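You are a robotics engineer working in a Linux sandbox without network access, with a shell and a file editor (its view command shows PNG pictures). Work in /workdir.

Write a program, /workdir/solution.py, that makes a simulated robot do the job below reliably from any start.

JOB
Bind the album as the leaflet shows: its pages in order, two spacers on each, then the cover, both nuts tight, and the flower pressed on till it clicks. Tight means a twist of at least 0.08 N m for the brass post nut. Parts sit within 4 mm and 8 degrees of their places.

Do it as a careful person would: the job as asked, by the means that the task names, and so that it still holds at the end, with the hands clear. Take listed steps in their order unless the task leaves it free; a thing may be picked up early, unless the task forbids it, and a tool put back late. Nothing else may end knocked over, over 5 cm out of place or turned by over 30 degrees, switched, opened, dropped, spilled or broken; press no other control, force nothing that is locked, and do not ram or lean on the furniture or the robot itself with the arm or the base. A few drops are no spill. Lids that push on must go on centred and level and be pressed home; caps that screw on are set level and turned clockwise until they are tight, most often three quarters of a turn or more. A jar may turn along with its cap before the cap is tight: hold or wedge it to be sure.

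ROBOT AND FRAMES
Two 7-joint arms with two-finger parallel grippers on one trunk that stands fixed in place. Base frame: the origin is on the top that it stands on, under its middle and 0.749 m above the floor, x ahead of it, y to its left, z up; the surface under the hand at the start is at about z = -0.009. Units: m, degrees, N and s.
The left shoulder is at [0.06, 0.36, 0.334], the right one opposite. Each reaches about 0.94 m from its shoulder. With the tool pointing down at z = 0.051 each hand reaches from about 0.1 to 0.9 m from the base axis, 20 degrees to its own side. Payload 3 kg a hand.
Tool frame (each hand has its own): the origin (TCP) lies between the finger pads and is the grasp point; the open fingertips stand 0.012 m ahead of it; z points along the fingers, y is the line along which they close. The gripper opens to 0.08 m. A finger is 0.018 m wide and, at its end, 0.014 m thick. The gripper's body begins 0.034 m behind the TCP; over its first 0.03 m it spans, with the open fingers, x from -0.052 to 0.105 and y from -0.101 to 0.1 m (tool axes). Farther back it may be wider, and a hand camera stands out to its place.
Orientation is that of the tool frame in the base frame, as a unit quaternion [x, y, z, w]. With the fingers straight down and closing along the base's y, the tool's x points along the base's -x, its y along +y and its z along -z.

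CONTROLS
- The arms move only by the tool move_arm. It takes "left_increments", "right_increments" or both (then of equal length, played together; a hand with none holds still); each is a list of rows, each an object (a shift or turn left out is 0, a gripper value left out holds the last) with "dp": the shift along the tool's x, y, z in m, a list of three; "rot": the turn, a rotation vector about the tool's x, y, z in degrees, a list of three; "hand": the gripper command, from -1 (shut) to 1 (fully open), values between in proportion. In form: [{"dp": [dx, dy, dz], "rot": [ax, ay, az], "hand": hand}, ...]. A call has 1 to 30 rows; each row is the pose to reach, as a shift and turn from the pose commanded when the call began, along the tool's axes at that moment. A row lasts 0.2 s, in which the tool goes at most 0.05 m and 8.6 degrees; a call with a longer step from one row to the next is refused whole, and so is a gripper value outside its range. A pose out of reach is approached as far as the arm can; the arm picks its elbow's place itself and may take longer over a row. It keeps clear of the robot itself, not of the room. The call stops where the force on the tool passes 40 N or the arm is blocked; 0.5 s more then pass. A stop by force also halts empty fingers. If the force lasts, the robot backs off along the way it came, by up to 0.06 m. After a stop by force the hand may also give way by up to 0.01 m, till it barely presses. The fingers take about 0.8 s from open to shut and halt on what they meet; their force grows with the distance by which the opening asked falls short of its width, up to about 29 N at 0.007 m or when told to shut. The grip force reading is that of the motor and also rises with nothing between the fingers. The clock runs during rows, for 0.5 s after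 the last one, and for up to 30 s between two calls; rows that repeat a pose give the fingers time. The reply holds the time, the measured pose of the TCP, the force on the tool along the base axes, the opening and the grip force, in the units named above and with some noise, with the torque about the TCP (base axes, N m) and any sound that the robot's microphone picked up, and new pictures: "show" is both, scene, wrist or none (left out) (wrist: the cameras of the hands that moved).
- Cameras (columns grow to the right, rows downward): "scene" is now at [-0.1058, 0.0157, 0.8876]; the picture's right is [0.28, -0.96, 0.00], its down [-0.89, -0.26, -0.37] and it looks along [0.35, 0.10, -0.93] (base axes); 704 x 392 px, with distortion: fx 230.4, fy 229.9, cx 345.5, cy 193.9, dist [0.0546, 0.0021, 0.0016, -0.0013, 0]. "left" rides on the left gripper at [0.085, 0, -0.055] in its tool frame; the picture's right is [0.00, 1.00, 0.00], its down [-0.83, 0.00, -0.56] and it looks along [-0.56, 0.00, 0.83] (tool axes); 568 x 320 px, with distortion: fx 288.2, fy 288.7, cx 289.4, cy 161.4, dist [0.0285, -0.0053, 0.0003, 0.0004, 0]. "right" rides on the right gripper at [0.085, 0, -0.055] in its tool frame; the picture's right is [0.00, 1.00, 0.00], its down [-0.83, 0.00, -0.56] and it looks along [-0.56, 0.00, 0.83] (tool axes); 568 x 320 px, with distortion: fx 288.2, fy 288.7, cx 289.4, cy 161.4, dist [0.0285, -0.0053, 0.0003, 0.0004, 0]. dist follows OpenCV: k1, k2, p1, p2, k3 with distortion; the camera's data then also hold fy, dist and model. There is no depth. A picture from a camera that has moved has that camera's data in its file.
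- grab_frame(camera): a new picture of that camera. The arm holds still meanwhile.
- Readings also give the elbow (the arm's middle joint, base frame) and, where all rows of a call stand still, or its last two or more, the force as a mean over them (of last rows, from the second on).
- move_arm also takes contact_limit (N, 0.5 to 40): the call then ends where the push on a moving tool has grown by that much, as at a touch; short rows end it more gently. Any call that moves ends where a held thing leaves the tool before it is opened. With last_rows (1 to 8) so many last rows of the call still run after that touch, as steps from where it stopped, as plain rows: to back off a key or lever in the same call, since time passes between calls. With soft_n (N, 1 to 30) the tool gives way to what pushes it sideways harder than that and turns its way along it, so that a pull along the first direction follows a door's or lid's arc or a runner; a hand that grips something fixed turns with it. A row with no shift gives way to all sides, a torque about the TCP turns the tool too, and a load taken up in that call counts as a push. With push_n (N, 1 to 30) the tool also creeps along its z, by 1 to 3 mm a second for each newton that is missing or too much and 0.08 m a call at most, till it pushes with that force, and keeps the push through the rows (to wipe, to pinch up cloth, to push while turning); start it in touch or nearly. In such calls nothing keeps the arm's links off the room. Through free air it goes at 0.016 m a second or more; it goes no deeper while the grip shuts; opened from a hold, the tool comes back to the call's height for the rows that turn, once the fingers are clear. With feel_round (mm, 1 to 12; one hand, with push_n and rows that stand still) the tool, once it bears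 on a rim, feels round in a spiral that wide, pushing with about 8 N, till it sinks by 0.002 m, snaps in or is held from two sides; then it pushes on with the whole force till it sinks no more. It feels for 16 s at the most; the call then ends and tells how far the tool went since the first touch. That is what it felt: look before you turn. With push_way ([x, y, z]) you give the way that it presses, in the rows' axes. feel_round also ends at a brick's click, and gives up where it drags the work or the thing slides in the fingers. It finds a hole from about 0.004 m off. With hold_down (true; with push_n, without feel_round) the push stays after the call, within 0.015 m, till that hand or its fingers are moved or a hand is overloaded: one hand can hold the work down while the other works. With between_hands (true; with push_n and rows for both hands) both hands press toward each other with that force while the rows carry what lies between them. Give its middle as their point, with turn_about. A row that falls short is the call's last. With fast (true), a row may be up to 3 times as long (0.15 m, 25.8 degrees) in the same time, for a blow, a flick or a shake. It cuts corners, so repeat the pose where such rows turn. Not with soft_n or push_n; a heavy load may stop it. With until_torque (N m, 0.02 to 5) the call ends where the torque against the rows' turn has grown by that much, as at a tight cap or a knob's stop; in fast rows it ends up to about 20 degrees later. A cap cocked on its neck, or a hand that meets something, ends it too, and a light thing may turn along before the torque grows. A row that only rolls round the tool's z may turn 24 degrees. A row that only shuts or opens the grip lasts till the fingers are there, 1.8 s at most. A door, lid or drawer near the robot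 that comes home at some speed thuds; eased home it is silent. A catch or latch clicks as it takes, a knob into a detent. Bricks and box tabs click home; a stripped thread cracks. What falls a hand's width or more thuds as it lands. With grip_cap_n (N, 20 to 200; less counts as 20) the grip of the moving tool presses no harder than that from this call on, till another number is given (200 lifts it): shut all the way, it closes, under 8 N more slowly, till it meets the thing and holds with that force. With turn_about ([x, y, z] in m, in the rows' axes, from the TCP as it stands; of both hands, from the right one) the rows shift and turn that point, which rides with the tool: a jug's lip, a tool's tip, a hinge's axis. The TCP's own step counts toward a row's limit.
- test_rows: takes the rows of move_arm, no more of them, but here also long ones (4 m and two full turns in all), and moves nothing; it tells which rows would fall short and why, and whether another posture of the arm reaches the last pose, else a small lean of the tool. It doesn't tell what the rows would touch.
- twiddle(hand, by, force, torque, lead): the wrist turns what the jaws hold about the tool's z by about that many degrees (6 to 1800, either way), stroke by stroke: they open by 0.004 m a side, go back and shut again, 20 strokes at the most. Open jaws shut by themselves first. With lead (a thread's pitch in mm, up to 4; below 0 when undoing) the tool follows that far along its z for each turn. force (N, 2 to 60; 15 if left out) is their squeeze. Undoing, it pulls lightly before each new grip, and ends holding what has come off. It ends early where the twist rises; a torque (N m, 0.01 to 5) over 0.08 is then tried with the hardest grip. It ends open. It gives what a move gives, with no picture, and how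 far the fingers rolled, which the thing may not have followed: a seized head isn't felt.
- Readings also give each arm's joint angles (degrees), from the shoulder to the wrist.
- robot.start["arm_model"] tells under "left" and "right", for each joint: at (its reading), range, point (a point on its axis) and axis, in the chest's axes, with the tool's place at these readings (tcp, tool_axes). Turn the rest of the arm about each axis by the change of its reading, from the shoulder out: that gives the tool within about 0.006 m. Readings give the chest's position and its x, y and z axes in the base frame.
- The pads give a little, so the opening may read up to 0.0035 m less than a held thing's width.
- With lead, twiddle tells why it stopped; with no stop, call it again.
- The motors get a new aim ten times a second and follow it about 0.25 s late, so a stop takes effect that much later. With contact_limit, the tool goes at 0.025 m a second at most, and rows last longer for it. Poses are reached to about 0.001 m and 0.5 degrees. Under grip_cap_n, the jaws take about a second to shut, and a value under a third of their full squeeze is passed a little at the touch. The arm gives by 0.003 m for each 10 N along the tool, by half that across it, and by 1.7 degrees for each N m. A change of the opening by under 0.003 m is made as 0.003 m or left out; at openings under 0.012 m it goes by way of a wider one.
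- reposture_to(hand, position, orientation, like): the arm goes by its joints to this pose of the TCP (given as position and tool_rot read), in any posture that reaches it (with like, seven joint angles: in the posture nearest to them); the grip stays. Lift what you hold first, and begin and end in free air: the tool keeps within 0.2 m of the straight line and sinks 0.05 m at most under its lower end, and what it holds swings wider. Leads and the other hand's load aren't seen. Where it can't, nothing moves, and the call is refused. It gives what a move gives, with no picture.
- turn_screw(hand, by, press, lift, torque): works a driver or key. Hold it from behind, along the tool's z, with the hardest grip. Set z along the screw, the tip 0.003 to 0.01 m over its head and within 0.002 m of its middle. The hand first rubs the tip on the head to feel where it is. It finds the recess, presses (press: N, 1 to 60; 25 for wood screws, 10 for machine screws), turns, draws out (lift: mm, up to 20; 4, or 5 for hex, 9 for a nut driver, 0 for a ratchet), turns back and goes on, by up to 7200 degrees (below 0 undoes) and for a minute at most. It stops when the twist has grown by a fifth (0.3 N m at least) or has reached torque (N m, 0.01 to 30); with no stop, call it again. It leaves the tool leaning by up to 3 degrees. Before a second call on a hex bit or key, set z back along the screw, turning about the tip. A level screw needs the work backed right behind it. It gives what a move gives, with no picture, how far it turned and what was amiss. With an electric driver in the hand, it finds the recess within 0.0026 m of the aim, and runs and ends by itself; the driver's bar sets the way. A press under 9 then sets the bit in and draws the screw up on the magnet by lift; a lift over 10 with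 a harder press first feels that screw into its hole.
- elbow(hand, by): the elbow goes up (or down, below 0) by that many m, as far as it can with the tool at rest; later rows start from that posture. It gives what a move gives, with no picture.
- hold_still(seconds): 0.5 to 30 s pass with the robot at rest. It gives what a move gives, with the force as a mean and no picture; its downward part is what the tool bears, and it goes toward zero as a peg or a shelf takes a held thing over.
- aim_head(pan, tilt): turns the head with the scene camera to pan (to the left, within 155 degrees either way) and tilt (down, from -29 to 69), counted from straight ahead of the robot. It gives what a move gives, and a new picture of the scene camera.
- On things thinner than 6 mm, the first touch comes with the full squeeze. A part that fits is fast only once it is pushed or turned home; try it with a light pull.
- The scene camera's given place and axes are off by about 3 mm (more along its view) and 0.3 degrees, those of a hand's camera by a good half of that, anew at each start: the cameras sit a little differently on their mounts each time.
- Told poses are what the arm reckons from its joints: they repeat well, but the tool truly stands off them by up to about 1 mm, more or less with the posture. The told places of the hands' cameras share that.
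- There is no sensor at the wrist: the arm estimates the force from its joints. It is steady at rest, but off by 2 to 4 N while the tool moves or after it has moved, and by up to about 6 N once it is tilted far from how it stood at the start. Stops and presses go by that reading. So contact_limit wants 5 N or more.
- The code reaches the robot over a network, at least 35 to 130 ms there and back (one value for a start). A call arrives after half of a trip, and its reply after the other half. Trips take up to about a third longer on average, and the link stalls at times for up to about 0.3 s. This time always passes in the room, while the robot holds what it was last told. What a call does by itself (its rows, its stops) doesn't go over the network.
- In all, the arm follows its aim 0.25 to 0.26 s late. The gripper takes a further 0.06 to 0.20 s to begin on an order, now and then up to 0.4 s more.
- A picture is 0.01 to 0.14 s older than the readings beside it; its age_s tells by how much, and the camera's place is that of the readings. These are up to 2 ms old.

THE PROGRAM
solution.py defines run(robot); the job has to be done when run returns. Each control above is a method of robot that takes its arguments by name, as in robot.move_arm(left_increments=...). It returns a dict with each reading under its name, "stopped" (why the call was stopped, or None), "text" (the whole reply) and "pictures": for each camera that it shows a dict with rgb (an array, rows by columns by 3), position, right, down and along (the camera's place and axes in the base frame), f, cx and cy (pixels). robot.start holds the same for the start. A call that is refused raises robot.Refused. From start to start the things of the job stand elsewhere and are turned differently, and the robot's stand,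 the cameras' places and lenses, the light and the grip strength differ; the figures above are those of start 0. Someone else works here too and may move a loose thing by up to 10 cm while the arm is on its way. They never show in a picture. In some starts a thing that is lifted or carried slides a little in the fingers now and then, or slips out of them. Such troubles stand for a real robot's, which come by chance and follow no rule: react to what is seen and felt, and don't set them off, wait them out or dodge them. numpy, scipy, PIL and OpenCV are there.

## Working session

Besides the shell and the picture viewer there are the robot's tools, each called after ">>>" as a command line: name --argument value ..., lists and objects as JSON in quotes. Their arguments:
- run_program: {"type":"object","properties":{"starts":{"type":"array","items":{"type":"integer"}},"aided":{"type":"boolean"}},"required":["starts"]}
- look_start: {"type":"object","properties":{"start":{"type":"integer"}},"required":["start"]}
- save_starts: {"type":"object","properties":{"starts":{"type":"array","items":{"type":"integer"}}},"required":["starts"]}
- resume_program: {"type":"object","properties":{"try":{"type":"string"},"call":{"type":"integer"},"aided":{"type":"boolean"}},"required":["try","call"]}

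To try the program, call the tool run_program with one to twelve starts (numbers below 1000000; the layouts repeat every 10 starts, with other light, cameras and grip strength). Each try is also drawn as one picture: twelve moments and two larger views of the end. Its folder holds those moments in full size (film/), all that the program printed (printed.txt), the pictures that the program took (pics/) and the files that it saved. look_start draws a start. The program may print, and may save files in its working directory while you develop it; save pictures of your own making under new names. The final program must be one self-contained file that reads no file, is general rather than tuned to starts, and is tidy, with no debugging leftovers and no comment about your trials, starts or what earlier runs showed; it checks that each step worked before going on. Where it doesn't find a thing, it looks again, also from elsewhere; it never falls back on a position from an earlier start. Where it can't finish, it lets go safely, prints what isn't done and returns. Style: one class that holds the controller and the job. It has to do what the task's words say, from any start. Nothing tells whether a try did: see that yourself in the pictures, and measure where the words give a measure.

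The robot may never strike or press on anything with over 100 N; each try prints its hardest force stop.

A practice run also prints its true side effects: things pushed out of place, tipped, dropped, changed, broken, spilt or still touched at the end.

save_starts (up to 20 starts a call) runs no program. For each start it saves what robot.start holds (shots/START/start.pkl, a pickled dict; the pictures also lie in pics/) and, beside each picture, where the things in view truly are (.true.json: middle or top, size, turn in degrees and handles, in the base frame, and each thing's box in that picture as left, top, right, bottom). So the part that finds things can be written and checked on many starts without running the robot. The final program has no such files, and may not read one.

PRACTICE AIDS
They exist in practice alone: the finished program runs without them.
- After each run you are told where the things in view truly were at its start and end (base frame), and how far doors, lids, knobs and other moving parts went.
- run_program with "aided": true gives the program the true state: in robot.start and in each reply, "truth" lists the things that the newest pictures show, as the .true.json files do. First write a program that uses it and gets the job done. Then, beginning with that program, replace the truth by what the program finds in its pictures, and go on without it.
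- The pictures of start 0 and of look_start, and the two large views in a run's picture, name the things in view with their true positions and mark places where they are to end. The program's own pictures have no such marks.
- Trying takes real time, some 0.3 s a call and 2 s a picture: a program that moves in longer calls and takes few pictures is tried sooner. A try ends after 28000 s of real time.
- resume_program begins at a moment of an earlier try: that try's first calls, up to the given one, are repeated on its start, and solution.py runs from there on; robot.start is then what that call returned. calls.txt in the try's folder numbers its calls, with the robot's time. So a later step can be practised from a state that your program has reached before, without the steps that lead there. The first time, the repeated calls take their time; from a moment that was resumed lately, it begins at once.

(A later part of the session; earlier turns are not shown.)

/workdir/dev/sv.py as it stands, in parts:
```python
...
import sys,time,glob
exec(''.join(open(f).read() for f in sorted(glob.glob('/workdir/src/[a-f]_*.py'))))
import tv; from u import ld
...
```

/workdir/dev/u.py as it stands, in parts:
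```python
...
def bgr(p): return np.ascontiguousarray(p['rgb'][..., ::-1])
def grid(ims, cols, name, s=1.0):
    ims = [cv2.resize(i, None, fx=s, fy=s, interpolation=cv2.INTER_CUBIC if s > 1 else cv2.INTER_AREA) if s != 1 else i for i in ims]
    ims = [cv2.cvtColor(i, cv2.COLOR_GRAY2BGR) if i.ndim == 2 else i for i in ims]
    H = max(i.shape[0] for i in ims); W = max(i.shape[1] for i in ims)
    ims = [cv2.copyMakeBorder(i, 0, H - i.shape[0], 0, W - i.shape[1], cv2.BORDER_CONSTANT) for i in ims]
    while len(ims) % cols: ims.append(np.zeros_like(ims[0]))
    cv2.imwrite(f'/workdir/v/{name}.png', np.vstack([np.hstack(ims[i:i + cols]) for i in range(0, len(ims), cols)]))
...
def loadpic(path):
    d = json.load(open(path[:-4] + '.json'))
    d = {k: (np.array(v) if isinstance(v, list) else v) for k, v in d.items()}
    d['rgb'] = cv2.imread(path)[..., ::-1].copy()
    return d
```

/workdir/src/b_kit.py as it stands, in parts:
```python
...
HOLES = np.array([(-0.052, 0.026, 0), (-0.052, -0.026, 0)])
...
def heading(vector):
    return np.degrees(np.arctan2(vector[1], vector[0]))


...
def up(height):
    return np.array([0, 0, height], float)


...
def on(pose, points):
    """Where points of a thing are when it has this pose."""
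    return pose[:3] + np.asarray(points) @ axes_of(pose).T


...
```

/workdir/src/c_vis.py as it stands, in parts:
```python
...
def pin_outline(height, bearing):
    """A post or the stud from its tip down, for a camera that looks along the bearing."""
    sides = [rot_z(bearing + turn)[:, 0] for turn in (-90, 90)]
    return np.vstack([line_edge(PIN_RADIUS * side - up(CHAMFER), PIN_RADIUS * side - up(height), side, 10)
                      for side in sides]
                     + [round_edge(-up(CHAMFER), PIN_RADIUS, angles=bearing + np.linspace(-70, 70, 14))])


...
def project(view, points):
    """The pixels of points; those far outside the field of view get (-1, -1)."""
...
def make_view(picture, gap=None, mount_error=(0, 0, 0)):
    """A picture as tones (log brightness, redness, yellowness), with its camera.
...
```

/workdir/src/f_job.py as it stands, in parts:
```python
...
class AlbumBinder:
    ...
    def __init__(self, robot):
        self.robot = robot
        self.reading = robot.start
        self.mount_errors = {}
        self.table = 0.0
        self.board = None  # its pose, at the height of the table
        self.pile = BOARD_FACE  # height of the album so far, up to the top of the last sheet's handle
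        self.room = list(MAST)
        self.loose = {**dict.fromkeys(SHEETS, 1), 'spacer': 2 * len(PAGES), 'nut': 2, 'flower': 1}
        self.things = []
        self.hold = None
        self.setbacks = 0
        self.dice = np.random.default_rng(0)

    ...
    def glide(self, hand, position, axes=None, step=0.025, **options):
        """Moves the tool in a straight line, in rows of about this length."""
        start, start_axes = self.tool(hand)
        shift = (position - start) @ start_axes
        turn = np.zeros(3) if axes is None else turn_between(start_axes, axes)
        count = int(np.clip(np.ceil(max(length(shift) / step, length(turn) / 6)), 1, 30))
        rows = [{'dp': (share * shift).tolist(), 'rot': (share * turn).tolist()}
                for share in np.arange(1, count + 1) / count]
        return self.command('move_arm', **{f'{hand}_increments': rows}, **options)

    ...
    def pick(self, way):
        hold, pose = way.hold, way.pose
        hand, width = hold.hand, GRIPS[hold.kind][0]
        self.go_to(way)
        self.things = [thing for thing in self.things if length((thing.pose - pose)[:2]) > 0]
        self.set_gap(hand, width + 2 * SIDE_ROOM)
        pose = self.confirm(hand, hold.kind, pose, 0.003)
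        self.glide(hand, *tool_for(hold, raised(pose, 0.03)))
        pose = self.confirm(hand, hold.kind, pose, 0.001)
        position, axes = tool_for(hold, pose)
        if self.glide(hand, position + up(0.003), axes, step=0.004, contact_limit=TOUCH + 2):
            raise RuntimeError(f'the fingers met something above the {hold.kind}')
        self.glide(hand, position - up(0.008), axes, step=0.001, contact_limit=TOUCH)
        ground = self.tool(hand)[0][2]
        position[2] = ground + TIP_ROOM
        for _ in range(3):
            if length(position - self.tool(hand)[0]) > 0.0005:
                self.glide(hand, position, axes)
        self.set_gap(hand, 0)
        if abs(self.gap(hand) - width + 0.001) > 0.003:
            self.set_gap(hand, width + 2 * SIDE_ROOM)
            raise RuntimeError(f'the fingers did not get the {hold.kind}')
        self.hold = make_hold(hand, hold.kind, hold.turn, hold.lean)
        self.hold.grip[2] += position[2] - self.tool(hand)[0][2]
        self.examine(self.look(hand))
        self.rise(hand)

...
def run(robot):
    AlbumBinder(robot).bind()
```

View /workdir/runs/010_start21/film.png

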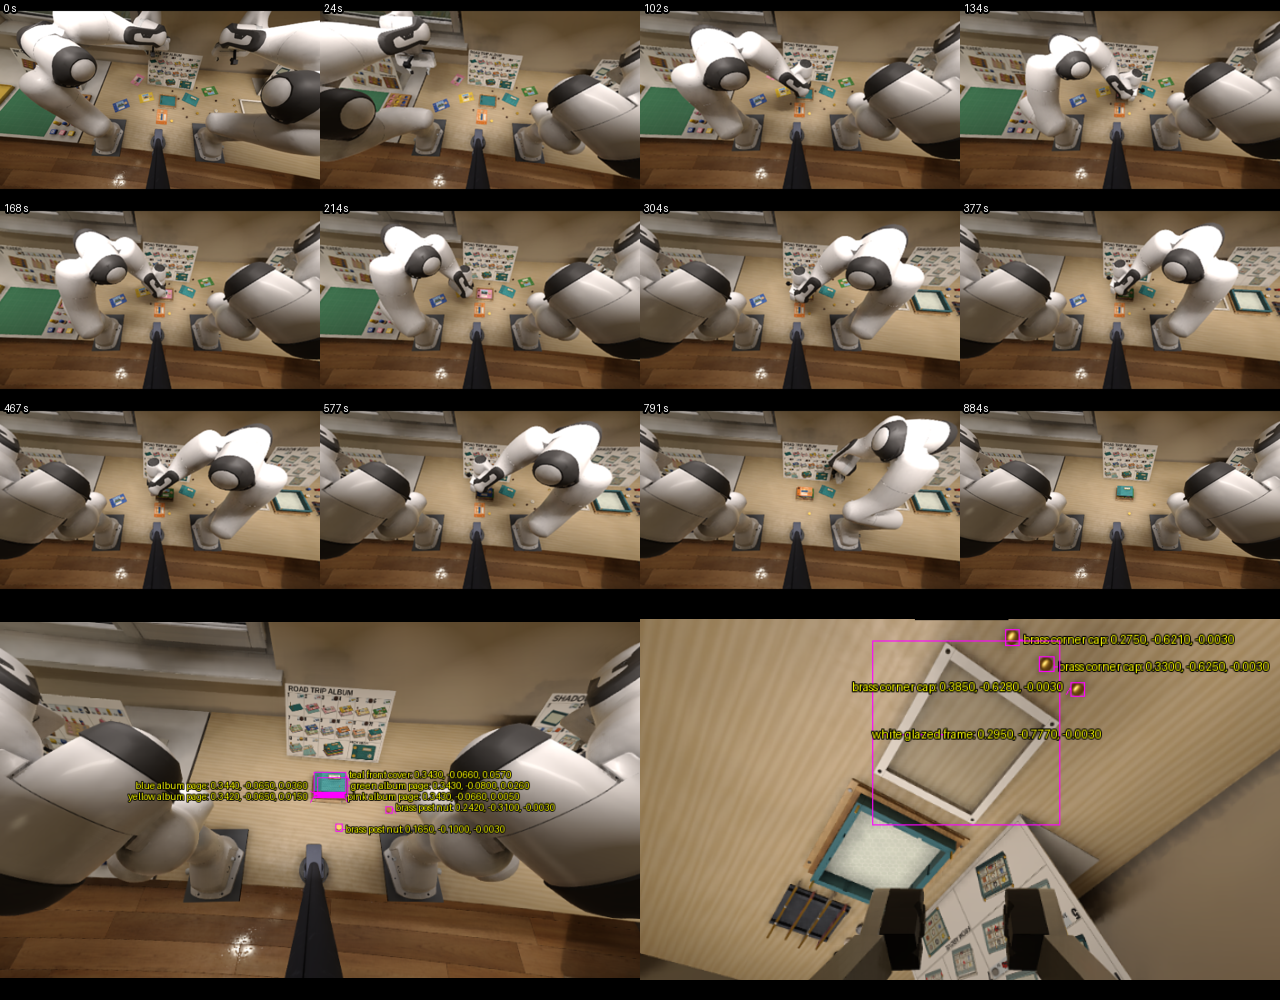

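```bash
cd /workdir/runs; grep -n "ADD_SHEET green" -A70 010_start21/log.txt | cut -c1-250 | sed "s/'//g; s/move_arm//; s/contact_limit/cl/" | head -52
```

```text
331:ADD_SHEET green [call 196 t 307.1 cpu 73]
332-  #197 reposture_to left {} t 308.1 [239.5 671.6 379.7] F [0.4, -0.2, -0.5] T 0.0 gap 0.0258 q [-58 -36  -2 146  -1  70   1]  
333-  #198 reposture_to right {} t 312.6 [348.1  19.7 107.2] F [-0.1, -0.8, 3.0] T -0.24 gap 0.0262 q [ 51  12   1 142  -1  26 -34]  
334-  #199 grab_frame right
335-MEASURE_POSTS  [call 199 t 312.6 cpu 73]
336-   fit post [345.78 -15.91  59.78 -93.96   0.  ] d [-0.07 -1.08 -0.81 -0.96  0.  ] sup 1.00 vis 1.00 med 0.40
337-PICK right green turn 180 lean 0 [ 461.51 -442.86   -9.69  105.25    0.  ] cost 0.00 [call 199 t 312.6 cpu 74]
338-  #200 reposture_to left {} t 313.6 [239.5 671.7 379.7] F [0.4, -0.2, -0.5] T 0.01 gap 0.0258 q [-58 -36  -2 146  -1  70   1]  
339-  #201 reposture_to right {} t 316.9 [ 449.7 -401.3  185.2] F [1.5, -1.0, 0.5] T -0.17 gap 0.0262 q [ -3 -12  -3 157  -1  35  69]  
340-  #202 reposture_to right {} t 318.1 [ 449.7 -400.6  105.2] F [0.3, -1.3, 1.5] T -0.2 gap 0.0262 q [ -3   3  -3 158   1  20  68]  
341-  #203  right {n: 1, hand: -0.1} t 319.1 [ 449.6 -400.7  105.2] F [0.3, -1.3, 1.5] T -0.16 gap 0.0384 q [ -3   3  -3 158   1  20  68]  
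342-  #204 grab_frame right
343-   fit green [ 462.69 -445.03   -9.69  105.35    0.  ] d [ 1.18 -2.17  0.    0.09  0.  ] sup 0.98 vis 0.99 med 0.83
344-   judge green 0.98
345-  #205  right {n: 3, dp: [-2.3, 0.8, 69.4], rot: [0.1, -0.1, 0.0]} t 320.5 [ 451.4 -402.4   35.5] F [1.3, -0.2, 1.3] T -0.15 gap 0.0384 q [ -6  17   0 155   0   8  68]  
346-  #206 grab_frame right
347-   fit green [ 463.02 -445.37   -9.69  105.61    0.  ] d [ 0.33 -0.34  0.    0.27  0.  ] sup 0.84 vis 0.63 med 0.79
348-   judge green 0.84
349-  #207  right {cl: 9, n: 7, dp: [-0.5, -0.4, 26.7], rot: [0.1, -0.1, -0.2]} t 322.7 [ 451.5 -403.2    9.5] F [2.1, 0.6, 1.7] T -0.03 gap 0.0384 q [ -6  23   0 154   0   4  68]  
350-  #208  right {cl: 7, n: 12, dp: [0.3, -0.3, 11.7], rot: [0.1, -0.1, -0.2]} t 324.8 [ 451.2 -403.1    6.1] F [-0.3, -0.5, 0.9] T -0.14 gap 0.0384 q [ -6  23   0 153   1   3  68] TEXT stopped in row 7 (right hand): the f
351-  #209  right {n: 1, dp: [0.1, 0.0, -1.5], rot: [-0.1, -0.1, -0.2]} t 325.6 [ 451.1 -403.1    6.9] F [0.8, 0.2, 2.7] T -0.21 gap 0.0384 q [ -5  23  -1 154   0   3  68]  
352-  #210  right {n: 1, dp: [0.1, 0.1, -0.7], rot: [-0.1, 0.4, 0.3]} t 326.4 [ 451.3 -403.5    8. ] F [0.4, -1.6, 2.4] T -0.15 gap 0.0384 q [ -6  23   0 154   1   4  68]  
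353-  #211  right {n: 1, dp: [0.5, 0.0, 0.4], rot: [0.1, -0.1, -0.3]} t 327.2 [ 451.  -402.3    7.9] F [0.3, -0.5, 1.1] T -0.11 gap 0.0384 q [ -6  23   0 154   0   4  68]  
354-  #212  right {n: 1, hand: -1.0} t 328.2 [ 451.  -402.4    7.9] F [0.4, -0.6, 1.2] T -0.12 gap 0.0262 q [ -6  23   0 154   0   4  68]  
355-  #213 grab_frame right
356-EXAMINE  [call 213 t 328.2 cpu 74]
357-   fit green [ 43.16   0.41 -21.03 180.27  -5.18] d [-0.84  0.41 -5.23  0.27 -5.18] sup 0.00 vis 0.24 med 0.88
358-   examine -> 0.011021547285030239
359-  #214  right {n: 5, dp: [0.0, 0.0, -97.4], rot: [0.0, 0.0, 0.0]} t 330.0 [ 450.9 -402.5  104.6] F [1.0, -1.1, -0.2] T -0.21 gap 0.0262 q [ -6   3  -1 157   0  20  68]  
360-  #215 reposture_to left {} t 330.8 [239.5 671.6 379.7] F [0.5, -0.3, -0.7] T 0.0 gap 0.0258 q [-58 -36  -2 146  -1  70   1]  
361-  #216 reposture_to right {} t 332.4 [ 393.2 -253.9  170.5] F [1.2, -0.7, 1.1] T -0.31 gap 0.0262 q [ 18 -16   0 165   0  32  67]  
362-  #217 reposture_to right {} t 335.9 [ 341.  -110.9  105.5] F [1.4, -1.1, 1.2] T -0.08 gap 0.0262 q [ 41   0   1 161   0  19 -45]  
363-  #218 grab_frame right
364-EXAMINE  [call 218 t 335.9 cpu 74]
365-   fit green [ 44.45   0.23 -20.35 180.1   -3.6 ] d [ 1.29 -0.18  0.68 -0.17  1.59] sup 0.00 vis 0.23 med 0.84
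366-   examine -> 0.0028959224332397388
367-THREAD [342.2  -67.79  20.78 -93.96   0.  ] [call 218 t 335.9 cpu 74]
368-  #219  right {n: 3, dp: [2.5, 1.7, 16.2], rot: [-0.1, -3.5, 0.7]} t 337.3 [ 339.3 -113.4   89.3] F [0.8, -1.9, 2.4] T -0.14 gap 0.0262 q [ 40   4   2 162  11  12 -54]  
369-  #220  right {n: 1, dp: [0.2, 0.1, 5.0], rot: [0.2, -0.3, 0.2]} t 338.1 [ 339.1 -113.3   84.6] F [1.8, -1.1, 1.8] T -0.1 gap 0.0262 q [ 40   5   3 162  12  10 -55]  
370-  #221  right {n: 1, dp: [0.3, -0.1, 4.3], rot: [-0.3, 0.3, 0.3]} t 338.9 [ 339.4 -113.3   79.7] F [0.7, -1.7, 2.5] T -0.15 gap 0.0262 q [ 40   6   4 162  14  10 -56]  
371-  #222  right {cl: 7, n: 9, dp: [0.6, 0.1, 8.4], rot: [0.3, 0.1, -0.2]} t 341.3 [ 339.  -113.    71.5] F [0.3, -2.0, 2.3] T -0.24 gap 0.0262 q [ 40   8   3 161  12   9 -55]  
372-  #223 grab_frame right
373-EXAMINE  [call 223 t 341.3 cpu 74]
374-   fit green [ 44.28   0.22 -20.32 180.15  -3.46] d [-0.16 -0.01  0.04  0.05  0.14] sup 0.00 vis 0.24 med 0.80
375-   examine -> 0.0002693407533165691
376-  #224  right {cl: 14, n: 9, dp: [1.9, -0.1, 33.1], rot: [0.0, 0.0, 0.0]} t 343.9 [ 339.9 -113.5   41.5] F [0.2, -3.5, 10.0] T -0.08 gap 0.0262 q [ 37  15   6 160  15   3 -57]  
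377-LET_GO [call 224 t 343.9 cpu 74]
378-  #225  right {n: 1, hand: -0.1} t 345.6 [ 339.9 -113.8   41.7] F [2.2, -1.8, 1.2] T -0.25 gap 0.0384 q [ 38  14   6 160  14   4 -57]  
379-  #226  right {n: 4, dp: [-1.7, 0.1, -63.6], rot: [0.0, 0.0, 0.0]} t 347.0 [ 338.3 -115.   102.2] F [1.3, 0.5, -0.5] T -0.26 gap 0.0384 q [ 40   0   2 163   9  15 -53]  
380-  #227 grab_frame right
381-   fit green [341.1  -68.11  20.78 -93.76   0.  ] d [-1.09 -0.32  0.    0.2   0.  ] sup 0.35 vis 0.89 med 0.00
382-   judge green 0.35
```

```bash
cd /workdir; cat > pp <<'E'
#!/usr/bin/env python3
# pp run n1 n2 ... : grid of the program's pictures -> v/a.png
import sys,glob,cv2,numpy as np,os
sys.path.insert(0,'/workdir/dev'); from u import grid
ims=[]; run=None
for a in sys.argv[1:]:
    if '_' in a: run=a; continue
    f=sorted(glob.glob(f'/workdir/runs/{run.replace("_","_start")}/pics/{int(a):03d}_*.png'))[0]
    im=cv2.imread(f); im=(255*(im/255.)**.8).astype(np.uint8); cv2.putText(im,f'{run} {a}',(4,16),0,.55,(255,255,255),2); ims.append(im)
cols=int(os.environ.get('C',min(3,len(ims)))); grid(ims,cols,'a',float(os.environ.get('S',0.75)))
E
chmod +x pp; cat > lg <<'E'
#!/bin/bash
# lg run fromcall tocall
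awk -v a=$2 -v b=$3 '/^  #/{n=substr($1,2)+0} n>=a&&n<=b' /workdir/runs/${1/_/_start}/log.txt | sed "s/'//g; s/move_arm //; s/contact_limit/cl/; s/reposture_to/rep/; s/TEXT stopped.*STOP/STOP/; s/, rot: \[-\?0\.[0-9], -\?0\.[0-9], -\?0\.[0-9]\]//; s/  */ /g; s/(.... \?. \?hand): //" | cut -c1-${W:-200}
E
chmod +x lg; ./pp 010_21 204 206 213 218 223 227; grep -n "judge\|^ADD\|PRINT" runs/010_start21/log.txt | awk '{printf "%s ", ($2=="judge")?$4:"\n"$0}' | cut -c1-150
```

```text
60:ADD_SHEET pink [call 39 t 65.4 cpu 59] 0.98 0.86 0.96 
112:ADD_SPACER [-52.  26.   0.] [call 70 t 136.1 cpu 60] 1.00 1.00 0.93 
154:ADD_SPACER [-52. -26.   0.] [call 94 t 169.7 cpu 64] 1.00 1.00 0.80 
196:ADD_SHEET yellow [call 118 t 201.5 cpu 67] 1.00 0.80 1.00 
244:ADD_SPACER [-52.  26.   0.] [call 145 t 233.2 cpu 69] 1.00 1.00 0.00 
287:ADD_SPACER [-52. -26.   0.] [call 170 t 268.8 cpu 71] 1.00 1.00 0.00 
331:ADD_SHEET green [call 196 t 307.1 cpu 73] 0.98 0.84 0.35 
383:ADD_SPACER [-52.  26.   0.] [call 227 t 347.0 cpu 74] 1.00 0.87 0.83 
430:ADD_SPACER [-52. -26.   0.] [call 256 t 379.9 cpu 76] 1.00 1.00 1.00 1.00 0.87 
507:ADD_SHEET blue [call 305 t 454.2 cpu 85] 0.98 0.90 0.92 
559:ADD_SPACER [-52.  26.   0.] [call 336 t 496.3 cpu 86] 1.00 0.93 1.00 1.00 0.00 
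639:ADD_SPACER [-52. -26.   0.] [call 388 t 570.0 cpu 95] 1.00 0.83 1.00 1.00 1.00 
735:ADD_SHEET orange [call 456 t 654.4 cpu 103] 0.97 0.63 1.00 
787:ADD_SPACER [-52.  26.   0.] [call 487 t 694.0 cpu 104] 1.00 0.97 1.00 1.00 0.87 
880:ADD_SPACER [-52. -26.   0.] [call 552 t 774.0 cpu 110] 1.00 1.00 1.00 1.00 0.00 
959:ADD_SHEET cover [call 603 t 838.5 cpu 113] 1.00 0.99 0.60 Traceback (most recent call last):
  File "/workdir/./pp", line 8, in <module>
    f=sorted(glob.glob(f'/workdir/runs/{run.replace("_","_start")}/pics/{int(a):03d}_*.png'))[0]
      ~~~~~~~~~~~~~~~~~~~~~~~~~~~~~~~~~~~~~~~~~~~~~~~~~~~~~~~~~~~~~~~~~~~~~~~~~~~~~~~~~~~~~~~^^^
IndexError: list index out of range
```

View /workdir/v/a.png

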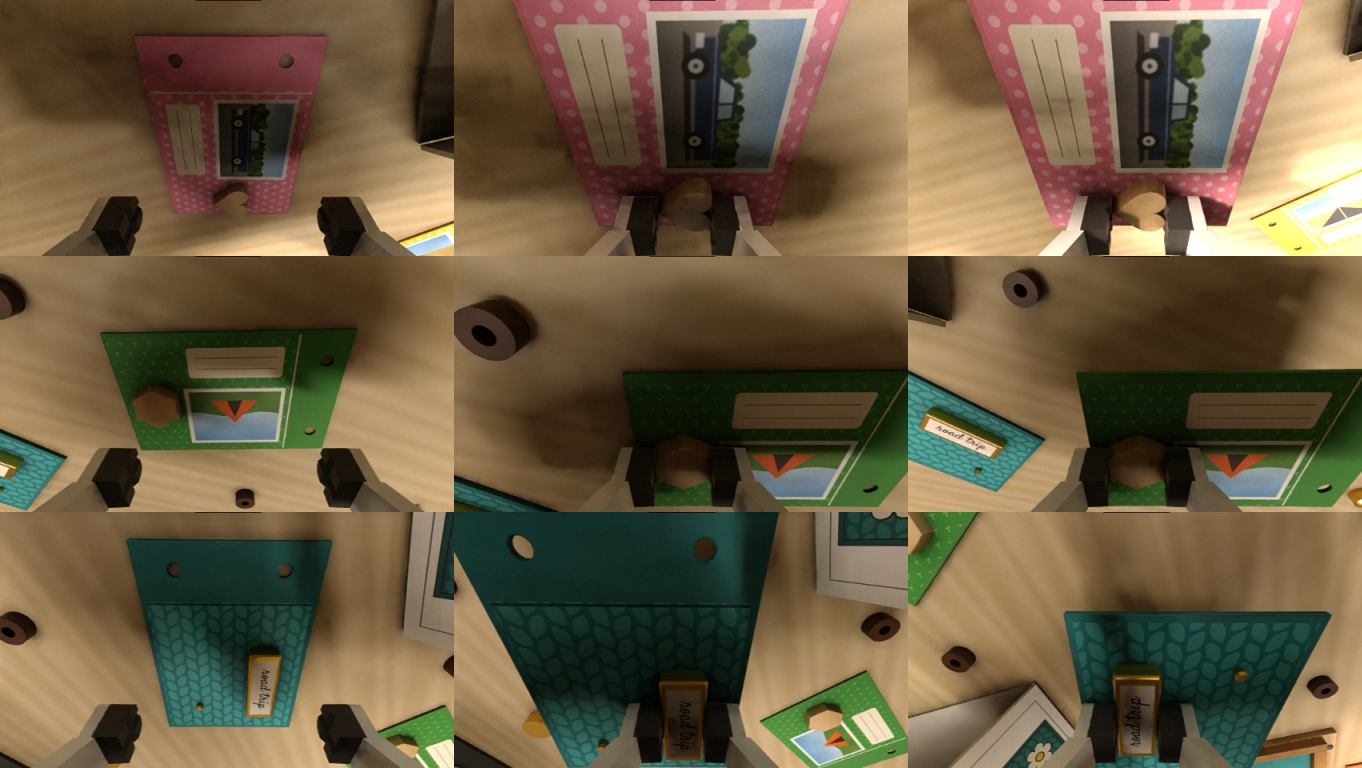

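```bash
cd /workdir/runs/010_start21; ls pics/*.png | wc -l; grep -c grab_frame calls.txt; ls pics/*.png | xargs -n1 basename | tr '\n' ' ' | cut -c1-1500; ls | tr '\n' ' '; du -sh .
```

```text
123
119
000_left.png 000_right.png 000_scene.png 015_left.png 018_left.png 020_left.png 022_left.png 025_left.png 027_left.png 032_right.png 034_right.png 037_right.png 039_right.png 041_right.png 044_right.png 046_scene.png 051_left.png 056_left.png 058_left.png 066_left.png 073_left.png 078_left.png 083_left.png 088_left.png 090_left.png 097_left.png 102_left.png 111_left.png 115_left.png 118_left.png 124_left.png 129_left.png 138_left.png 141_left.png 145_left.png 147_left.png 153_left.png 157_left.png 163_left.png 167_left.png 172_left.png 174_left.png 181_left.png 186_left.png 194_left.png 200_right.png 202_right.png 210_right.png 214_right.png 223_right.png 226_right.png 231_right.png 234_right.png 241_right.png 246_right.png 252_right.png 256_right.png 260_right.png 262_right.png 269_right.png 273_right.png 287_right.png 294_left.png 296_left.png 302_left.png 317_left.png 319_left.png 326_left.png 331_left.png 339_left.png 344_right.png 349_right.png 351_right.png 358_right.png 362_right.png 367_right.png 372_right.png 376_right.png 378_right.png 383_right.png 398_right.png 400_right.png 407_right.png 413_right.png 426_right.png 431_right.png 433_right.png 440_right.png 455_right.png 457_right.png 464_right.png 468_right.png 497_right.png 502_left.png 506_left.png 508_left.png 516_left.png 520_left.png 525_left.png 529_left.png 534_right.png 536_right.png 542_right.png 556_right.png 558_right.png 563_right.png 567_right.png 596_right.png 601_right.png 603_right.png 608_right.p
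calls.txt film film.png log.txt pics printed.txt solution.py state_118.pkl state_145.pkl state_170.pkl state_196.pkl state_227.pkl state_256.pkl state_305.pkl state_336.pkl state_388.pkl state_39.pkl state_456.pkl state_487.pkl state_552.pkl state_603.pkl state_70.pkl state_94.pkl 31M	.
```

```bash
cd /workdir; cat >> dev/u.py <<'E'
def picpath(run, call):
    import os,re
    d=f'/workdir/runs/{run.replace("_","_start")}'
    calls=[int(m.group(1)) for l in open(d+'/log.txt') if (m:=re.match(r'  #(\d+) grab_frame',l))]
    fs=sorted([f for f in glob.glob(d+'/pics/*.png') if 'scene' not in f and not os.path.basename(f).startswith('000')],key=lambda f:int(os.path.basename(f).split('_')[0]))
    return fs[len(fs)-len(calls)+calls.index(call)]
def gap_at(run, call):
    import re
    g={}
    for l in open(f'/workdir/runs/{run.replace("_","_start")}/log.txt'):
        m=re.match(r'  #(\d+) (\w+) (left|right)',l)
        if not m: continue
        if int(m.group(1))==call: return m.group(3),g.get(m.group(3),.08)
        k=re.search(r' gap ([0-9.]+)',l)
        if k: g[m.group(3)]=float(k.group(1))
def state(run, call=10**9):
    fs=glob.glob(f'/workdir/runs/{run.replace("_","_start")}/state_*.pkl'); n=lambda f:int(f.split('_')[-1][:-4])
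    return pickle.load(open(max([f for f in fs if n(f)<=call] or [min(fs,key=n)],key=n),'rb'))
E
sed -i 's/from u import grid/from u import grid,picpath/; s/    f=sorted.*/    f=picpath(run,int(a))/' pp; ./pp 010_21 204 206 213 218 223 227
```

```text
(no output)
```

View /workdir/v/a.png

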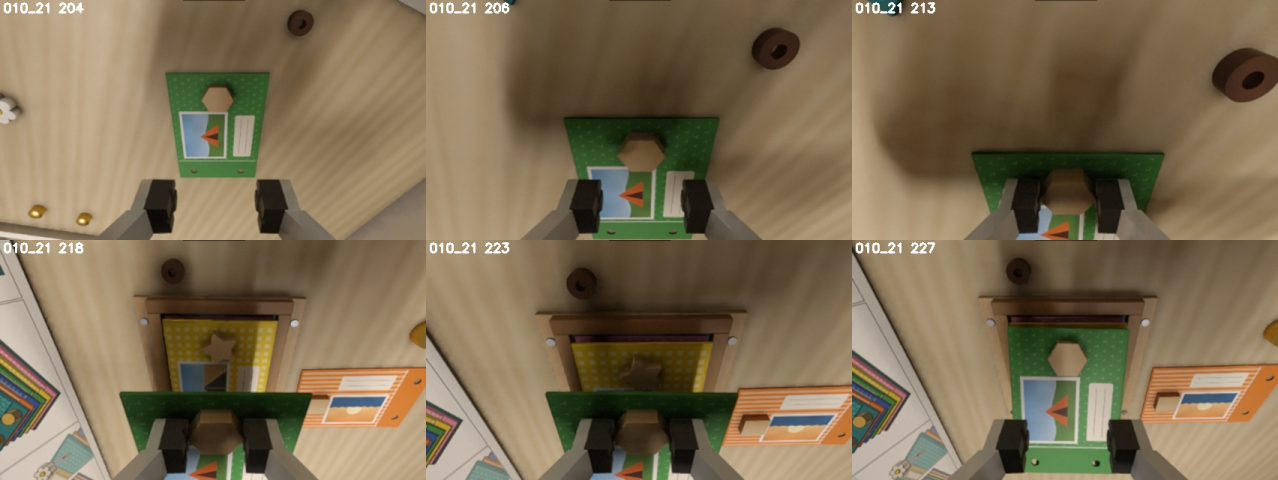

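```bash
cd /workdir; grep -n "^[A-Z]\|thing [pygboc]\|judge" runs/010_start25/log.txt | cut -c1-130 | head -64; grep -n -B6 "left the" runs/010_start25/log.txt | cut -c1-260
```

```text
39:SURVEY cpu 46.3 table -0.006443933127259292 board [347.03 -46.11  -6.44 -90.35   0.  ] {'left': array([-0.78, -1.47,  1.18]), '
40:    thing green [ 432.82 -381.18   -6.44  105.14    0.  ] 8.01
41:    thing pink [450.04 348.79  -6.44  74.9    0.  ] 7.62
42:    thing cover [203.08 -10.26  -6.44   1.06   0.  ] 7.13
43:    thing blue [260.15 412.01  -6.44  33.8    0.  ] 5.45
44:    thing yellow [283.06 134.73  -6.44 -85.28   0.  ] 4.69
45:    thing orange [416.88 131.72  -6.44 -91.93   0.  ] 1.93
59:ADD_SHEET pink [call 38 t 63.5 cpu 59]
64:MEASURE_POSTS  [call 42 t 98.9 cpu 59]
66:PICK left pink turn 0 lean 0 [450.04 348.79  -6.44  74.9    0.  ] cost 0.00 [call 42 t 98.9 cpu 59]
72:   judge pink 1.00
76:   judge pink 0.03
77:PRINT the pink page: the pink is no longer where it was
78:RECOVER [call 48 t 105.7 cpu 59]
113:SURVEY cpu 26.4 table -0.006443933127259292 board [347.26 -45.31  -6.28 -90.3    0.  ] {'left': array([-0.82, -1.48,  1.18]), 
114:    thing green [ 433.14 -381.04   -6.44  105.09    0.  ] 7.98
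115:    thing pink [382.47 289.7   -6.44  77.72   0.  ] 7.49
116:    thing cover [202.15  -9.93  -6.44   1.37   0.  ] 7.22
117:    thing yellow [283.37 134.77  -6.44 -85.22   0.  ] 5.12
118:    thing blue [260.75 414.07  -6.44  33.66   0.  ] 4.96
119:    thing orange [416.67 131.7   -6.44 -91.97   0.  ] 2.44
133:ADD_SHEET pink [call 82 t 143.6 cpu 86]
138:MEASURE_POSTS  [call 86 t 176.2 cpu 86]
140:PICK right pink turn 180 lean 0 [382.47 289.7   -6.44  77.72   0.  ] cost 0.01 [call 86 t 176.2 cpu 86]
146:   judge pink 0.98
150:   judge pink 0.94
158:EXAMINE  [call 99 t 193.7 cpu 86]
165:EXAMINE  [call 103 t 200.6 cpu 87]
168:THREAD [346.57 -47.38   1.18 -90.87   0.  ] [call 103 t 200.6 cpu 87]
174:EXAMINE  [call 108 t 205.9 cpu 87]
178:LET_GO [call 109 t 209.0 cpu 87]
183:   judge pink 0.96
184:ADD_SPACER [-52.  26.   0.] [call 112 t 211.6 cpu 87]
185:PICK right spacer turn 0 lean 0 [ 435.58 -202.32   -6.44   30.      0.  ] cost 0.00 [call 112 t 211.6 cpu 92]
191:   judge spacer 1.00
195:   judge spacer 1.00
201:EXAMINE  [call 123 t 228.7 cpu 92]
208:EXAMINE  [call 127 t 236.5 cpu 92]
211:MEASURE_POSTS  [call 127 t 236.5 cpu 92]
213:THREAD [ 373.74    4.53    3.93 -115.87    0.  ] [call 127 t 236.5 cpu 92]
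219:LET_GO [call 132 t 244.5 cpu 92]
224:   judge spacer 0.87
225:ADD_SPACER [-52. -26.   0.] [call 135 t 246.8 cpu 92]
226:PICK left spacer turn 0 lean 0 [460.85 -23.68  -6.44  15.     0.  ] cost 0.00 [call 135 t 246.8 cpu 97]
234:   judge spacer 1.00
238:   judge spacer 0.87
246:EXAMINE  [call 150 t 274.9 cpu 97]
253:EXAMINE  [call 154 t 280.0 cpu 97]
256:MEASURE_POSTS  [call 154 t 280.0 cpu 97]
258:THREAD [322.21   6.14   3.05 -66.21   0.  ] [call 154 t 280.0 cpu 97]
264:LET_GO [call 159 t 288.0 cpu 97]
269:   judge spacer 0.93
270:ADD_SHEET yellow [call 162 t 290.5 cpu 97]
274:MEASURE_POSTS  [call 165 t 292.8 cpu 98]
276:PICK left yellow turn 0 lean 0 [283.37 134.77  -6.44 -85.22   0.  ] cost 0.00 [call 165 t 292.8 cpu 98]
282:   judge yellow 1.00
286:   judge yellow 0.99
292:EXAMINE  [call 176 t 303.7 cpu 98]
298:PRINT the yellow page: the yellow slipped out of the fingers
299:RECOVER [call 179 t 307.7 cpu 98]
334:SURVEY cpu 24.1 table -0.006443933127259292 board [347.59 -46.05  -6.27 -90.63   0.  ] {'left': array([-0.79, -1.49,  1.16]), 
335:    thing cover [202.48  -9.81  -6.44   1.28   0.  ] 10.03
336:    thing green [ 434.73 -380.67   -6.44  104.92    0.  ] 8.11
337:    thing blue [259.21 413.45  -6.44  33.64   0.  ] 5.35
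291-  #176 grab_frame left
292-EXAMINE  [call 176 t 303.7 cpu 98]
293-   fit yellow [-43.36  -0.86 -15.28  -0.67   0.02] d [ 0.64 -0.86  0.22 -0.67  0.02] sup 0.98 vis 0.63 med 0.78
294-   examine -> 0.0019729639082811494
295-  #177 move_arm left {'n': 6, 'dp': [-0.1, -0.0, -100.8], 'rot': [0.0, 0.0, 0.0]} t 305.6 [286.7  93.6 108.6] F [-0.9, 0.7, 1.1] T -0.15 gap 0.026 q [ 46  -4   4 165   1  18 -36]  
296-  #178 reposture_to right {} t 306.4 [ 240.4 -671.6  380. ] F [-0.1, -0.3, 0.1] T 0.07 gap 0.0256 q [-58 -36  -2 145  -1  70   1]  
297:  #179 reposture_to left {} t 307.7 [310.7  36.6 111.9] F [-0.8, 1.0, 1.9] T -0.06 gap 0.0 q [ 46   3   6 155  -1  22 -34] TEXT stopped (left hand): the held thing left the tool; the commanded pose is now the measured one STOP stopped (left hand): the held
```

```bash
cd /workdir; ./lg 010_25 180 200 | grep grab | tr '\n' ' '; ./pp 010_25 46 48 176 $(./lg 010_25 180 200 | grep grab | sed -n '2,4p' | tr -dc '0-9\n')
```

```text
 #185 grab_frame left  #187 grab_frame left  #190 grab_frame left  #192 grab_frame left  #195 grab_frame left  #197 grab_frame left 
```

View /workdir/v/a.png

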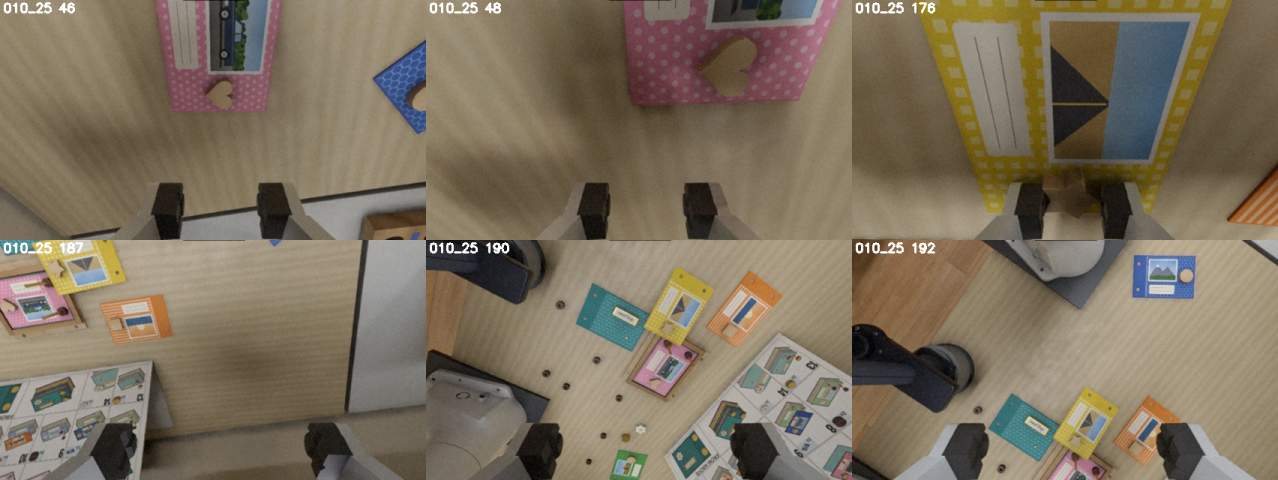

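```bash
cd /workdir; awk '/grab_frame/{h=$3; n=$1} /fit post/{print n,h,$0} /^EXAMINE/{getline; print n,h,$0}' runs/010_start21/log.txt | sed 's/  */ /g; s/ d \[.*\] sup/ sup/' | awk '/post/||/pink|yellow|blue|orange|cover/' | cut -c1-110; grep -c STOP runs/010_start21/log.txt; awk '/^THREAD/{t=1} /^LET_GO/{t=0} t&&/STOP/' runs/010_start21/log.txt | sed "s/'//g; s/  */ /g; s/, rot[^}]*//" | cut -c1-130
```

```text
#43 left fit post [345.69 -13.37 60.63 -93.29 0. ] sup 1.00 vis 1.00 med 0.74
#56 left fit pink [ 42.41 0.34 -15.62 180.47 -0.69] sup 0.00 vis 0.23 med 0.81
#61 left fit pink [ 41.26 0.28 -18.37 180.36 -3.75] sup 0.00 vis 0.25 med 0.77
#66 left fit pink [ 41.05 0.32 -18.23 180.49 -3.66] sup 0.00 vis 0.25 med 0.70
#86 left fit post [346.21 -14.03 60.1 -94.08 0. ] sup 1.00 vis 1.00 med 0.68
#110 left fit post [346.14 -15.01 59.88 -93.98 0. ] sup 1.00 vis 1.00 med 0.29
#121 left fit post [346.63 -14.46 61.09 -93.88 0. ] sup 1.00 vis 1.00 med 0.57
#132 left fit yellow [-45.28 -0.25 -15.86 -1.1 -0.4 ] sup 0.97 vis 0.64 med 0.59
#136 left fit yellow [-45.26 -0.22 -16.19 -1.14 0.2 ] sup 0.93 vis 0.65 med 0.60
#141 left fit yellow [-45.36 -0.3 -16.2 -1.03 0.39] sup 0.90 vis 0.65 med 0.62
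#162 left fit post [346.12 -15.61 60.17 -94.08 0. ] sup 1.00 vis 1.00 med 0.34
#188 right fit post [345.86 -14.83 60.6 -92.99 0. ] sup 0.99 vis 1.00 med 0.40
#199 right fit post [345.78 -15.91 59.78 -93.96 0. ] sup 1.00 vis 1.00 med 0.40
#243 right fit post [347.55 -12.84 59.59 -92.16 0. ] sup 1.00 vis 1.00 med 0.40
#297 left fit post [346.75 -14.01 59.99 -93.86 0. ] sup 1.00 vis 1.00 med 0.35
#310 right fit post [346.62 -15.12 59.32 -94.29 0. ] sup 1.00 vis 1.00 med 0.39
#323 right fit blue [ 43.98 -0.03 -17. 179.71 -1.41] sup 0.00 vis 0.22 med 0.75
#327 right fit blue [ 44.61 -0.09 -17.49 179.62 -1.25] sup 0.00 vis 0.22 med 0.74
#332 right fit blue [ 44.15 0.17 -16.38 179.9 0.18] sup 0.00 vis 0.23 med 0.74
#375 right fit post [347.4 -13.79 61.04 -93.67 0. ] sup 1.00 vis 1.00 med 0.54
#428 right fit post [347.15 -14.44 56.16 -95.45 0. ] sup 1.00 vis 1.00 med 0.69
#461 left fit post [347.03 -13.67 61.02 -94.8 0. ] sup 1.00 vis 1.00 med 0.81
#474 left fit orange [-45.73 -0.17 -15.52 0.22 -0.19] sup 0.96 vis 0.65 med 0.65
#478 left fit orange [-45.68 -0.14 -15.77 0.26 0.27] sup 0.96 vis 0.65 med 0.83
#483 left fit orange [-45.7 -0.12 -15.7 0.27 0.34] sup 0.96 vis 0.65 med 0.80
#524 right fit post [346.07 -14.78 59.29 -94.28 0. ] sup 1.00 vis 1.00 med 0.60
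#590 right fit post [346.64 -13.56 60.56 -93.88 0. ] sup 1.00 vis 1.00 med 0.64
#608 left fit post [346.35 -13.68 61.18 -93.38 0. ] sup 1.00 vis 1.00 med 0.84
#621 left fit cover [-16.73 -20.04 -16.81 -0.13 -0.11] sup 0.96 vis 0.55 med 0.77
#625 left fit cover [-16.56 -20.53 -17.69 -0.83 0.57] sup 0.84 vis 0.58 med 0.78
#630 left fit cover [-16.87 -20.27 -17.33 -0.3 0.12] sup 0.92 vis 0.55 med 0.82
39
 #193 move_arm right {contact_limit: 14, n: 10, dp: [0.1, -0.0, 39.5]} t 305.1 [318.7 -14. 67.7] F [-0.6, -1.2, 3.2] T -0.2 gap 0.
 #247 move_arm right {contact_limit: 7, n: 10, dp: [0.0, -0.6, 9.9]} t 370.9 [373.3 -14.6 76.7] F [0.9, -1.2, 3.3] T -0.12 gap 0.0
 #253 move_arm right {contact_limit: 14, n: 8, dp: [-0.1, -0.0, 31.6]} t 377.9 [372.6 -16.3 67.1] F [0.7, -1.1, 2.4] T -0.17 gap 0
 #379 move_arm right {contact_limit: 7, n: 10, dp: [0.8, 0.5, 9.1]} t 560.2 [373. -16.3 73.5] F [0.8, -0.9, 1.8] T -0.15 gap 0.014
 #432 move_arm right {contact_limit: 7, n: 11, dp: [0.5, -0.0, 10.2]} t 630.2 [321.6 -11.3 74.3] F [0.3, -0.7, 2.2] T -0.09 gap 0.
 #437 move_arm right {contact_limit: 7, n: 11, dp: [0.2, 0.3, 10.1]} t 634.8 [322.7 -10.2 74.3] F [0.1, 0.3, 1.0] T -0.06 gap 0.01
 #442 move_arm right {contact_limit: 7, n: 11, dp: [0.2, 0.6, 10.1]} t 639.4 [321.1 -10.5 74.2] F [1.5, -0.7, 2.3] T -0.11 gap 0.0
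 #447 move_arm right {contact_limit: 7, n: 11, dp: [0.6, 0.4, 10.0]} t 644.1 [320.4 -11.4 73.9] F [-0.5, -0.4, 2.0] T -0.08 gap 0.
 #528 move_arm right {contact_limit: 7, n: 11, dp: [-0.0, -0.5, 10.2]} t 750.6 [374. -12.4 76.6] F [-0.2, -2.1, 1.5] T -0.12 gap 0
 #533 move_arm right {contact_limit: 7, n: 10, dp: [-0.1, 0.2, 9.7]} t 755.2 [375.4 -11.5 76.3] F [-1.2, -1.1, 1.7] T -0.1 gap 0.0
 #538 move_arm right {contact_limit: 7, n: 10, dp: [0.1, 0.1, 9.8]} t 759.9 [373.7 -11.3 76.5] F [1.6, -2.8, 2.2] T -0.12 gap 0.01
 #543 move_arm right {contact_limit: 7, n: 10, dp: [0.5, 0.4, 9.3]} t 764.5 [373.4 -12.6 76. ] F [0.5, -2.2, 2.1] T -0.05 gap 0.01
 #594 move_arm right {contact_limit: 7, n: 9, dp: [-0.3, 0.2, 8.4]} t 829.2 [320. -12. 72.6] F [0.0, -0.9, 2.0] T -0.15 gap 0.0148
```

```bash
cd /workdir/dev; cat > w.py <<'E'
import sys,time,glob,re,pickle
exec(''.join(open(f).read() for f in sorted(glob.glob('/workdir/src/[a-f]_*.py'))))
from u import picpath,gap_at,state,loadpic,bgr,grid
np.set_printoptions(suppress=True,linewidth=220,precision=3,legacy='1.25')
def mm(p): return np.r_[np.asarray(p[:3]) * 1000, p[3:]].round(2)
def getview(run,call):
    pic=loadpic(picpath(run,call)); h,g=gap_at(run,call); v=make_view(pic,g,state(run,call)['mount_errors'][h]); v.pic=pic; v.hand=h; return v
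def logged(run,what):
    out=[];n=0
    for l in open(f'/workdir/runs/{run.replace("_","_start")}/log.txt'):
        if m:=re.match(r'  #(\d+)',l): n=int(m.group(1))
        if l.startswith('   fit '+what):
            p=np.array(re.search(r'\[(.*?)\]',l).group(1).split(),float); p[:3]/=1000; out.append((n,p))
    return out
def crop(v,point,half=28,S=5,pts=(),gamma=.8):
    u,w=project(v,point).round().astype(int); im=cv2.copyMakeBorder(bgr(v.pic),half,half,half,half,0)[w:w+2*half,u:u+2*half]
    im=cv2.resize((255*(im/255.)**gamma).astype(np.uint8),None,fx=S,fy=S,interpolation=cv2.INTER_CUBIC)
    for P,c in zip(pts,[(0,0,255),(255,255,0),(255,0,255)]):
        for a,b in project(v,P): cv2.circle(im,(int((a-u+half+.5)*S),int((b-w+half+.5)*S)),1,c,-1)
    return im
E
cat > w1.py <<'E'
from w import *
ims=[]
for n,p in logged('010_21','post'):
    if n not in (43,121,188,243,375,428,461,524,608): continue
    v=getview('010_21',n)
    for hole in HOLES:
        o=pin_outline(.009,heading(on(p,hole*(0,1,0))-v.position)-p[3])+np.r_[0,hole[1],np.zeros(5)]
        im=crop(v,on(p,hole*(0,1,0)-up(.003)),22,5,[on(p,o[::2,:3])]); cv2.putText(im,str(n),(2,14),0,.5,(255,255,255)); ims.append(im)
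grid(ims,6,'a')
E
python w1.py
```

```text
(no output)
```

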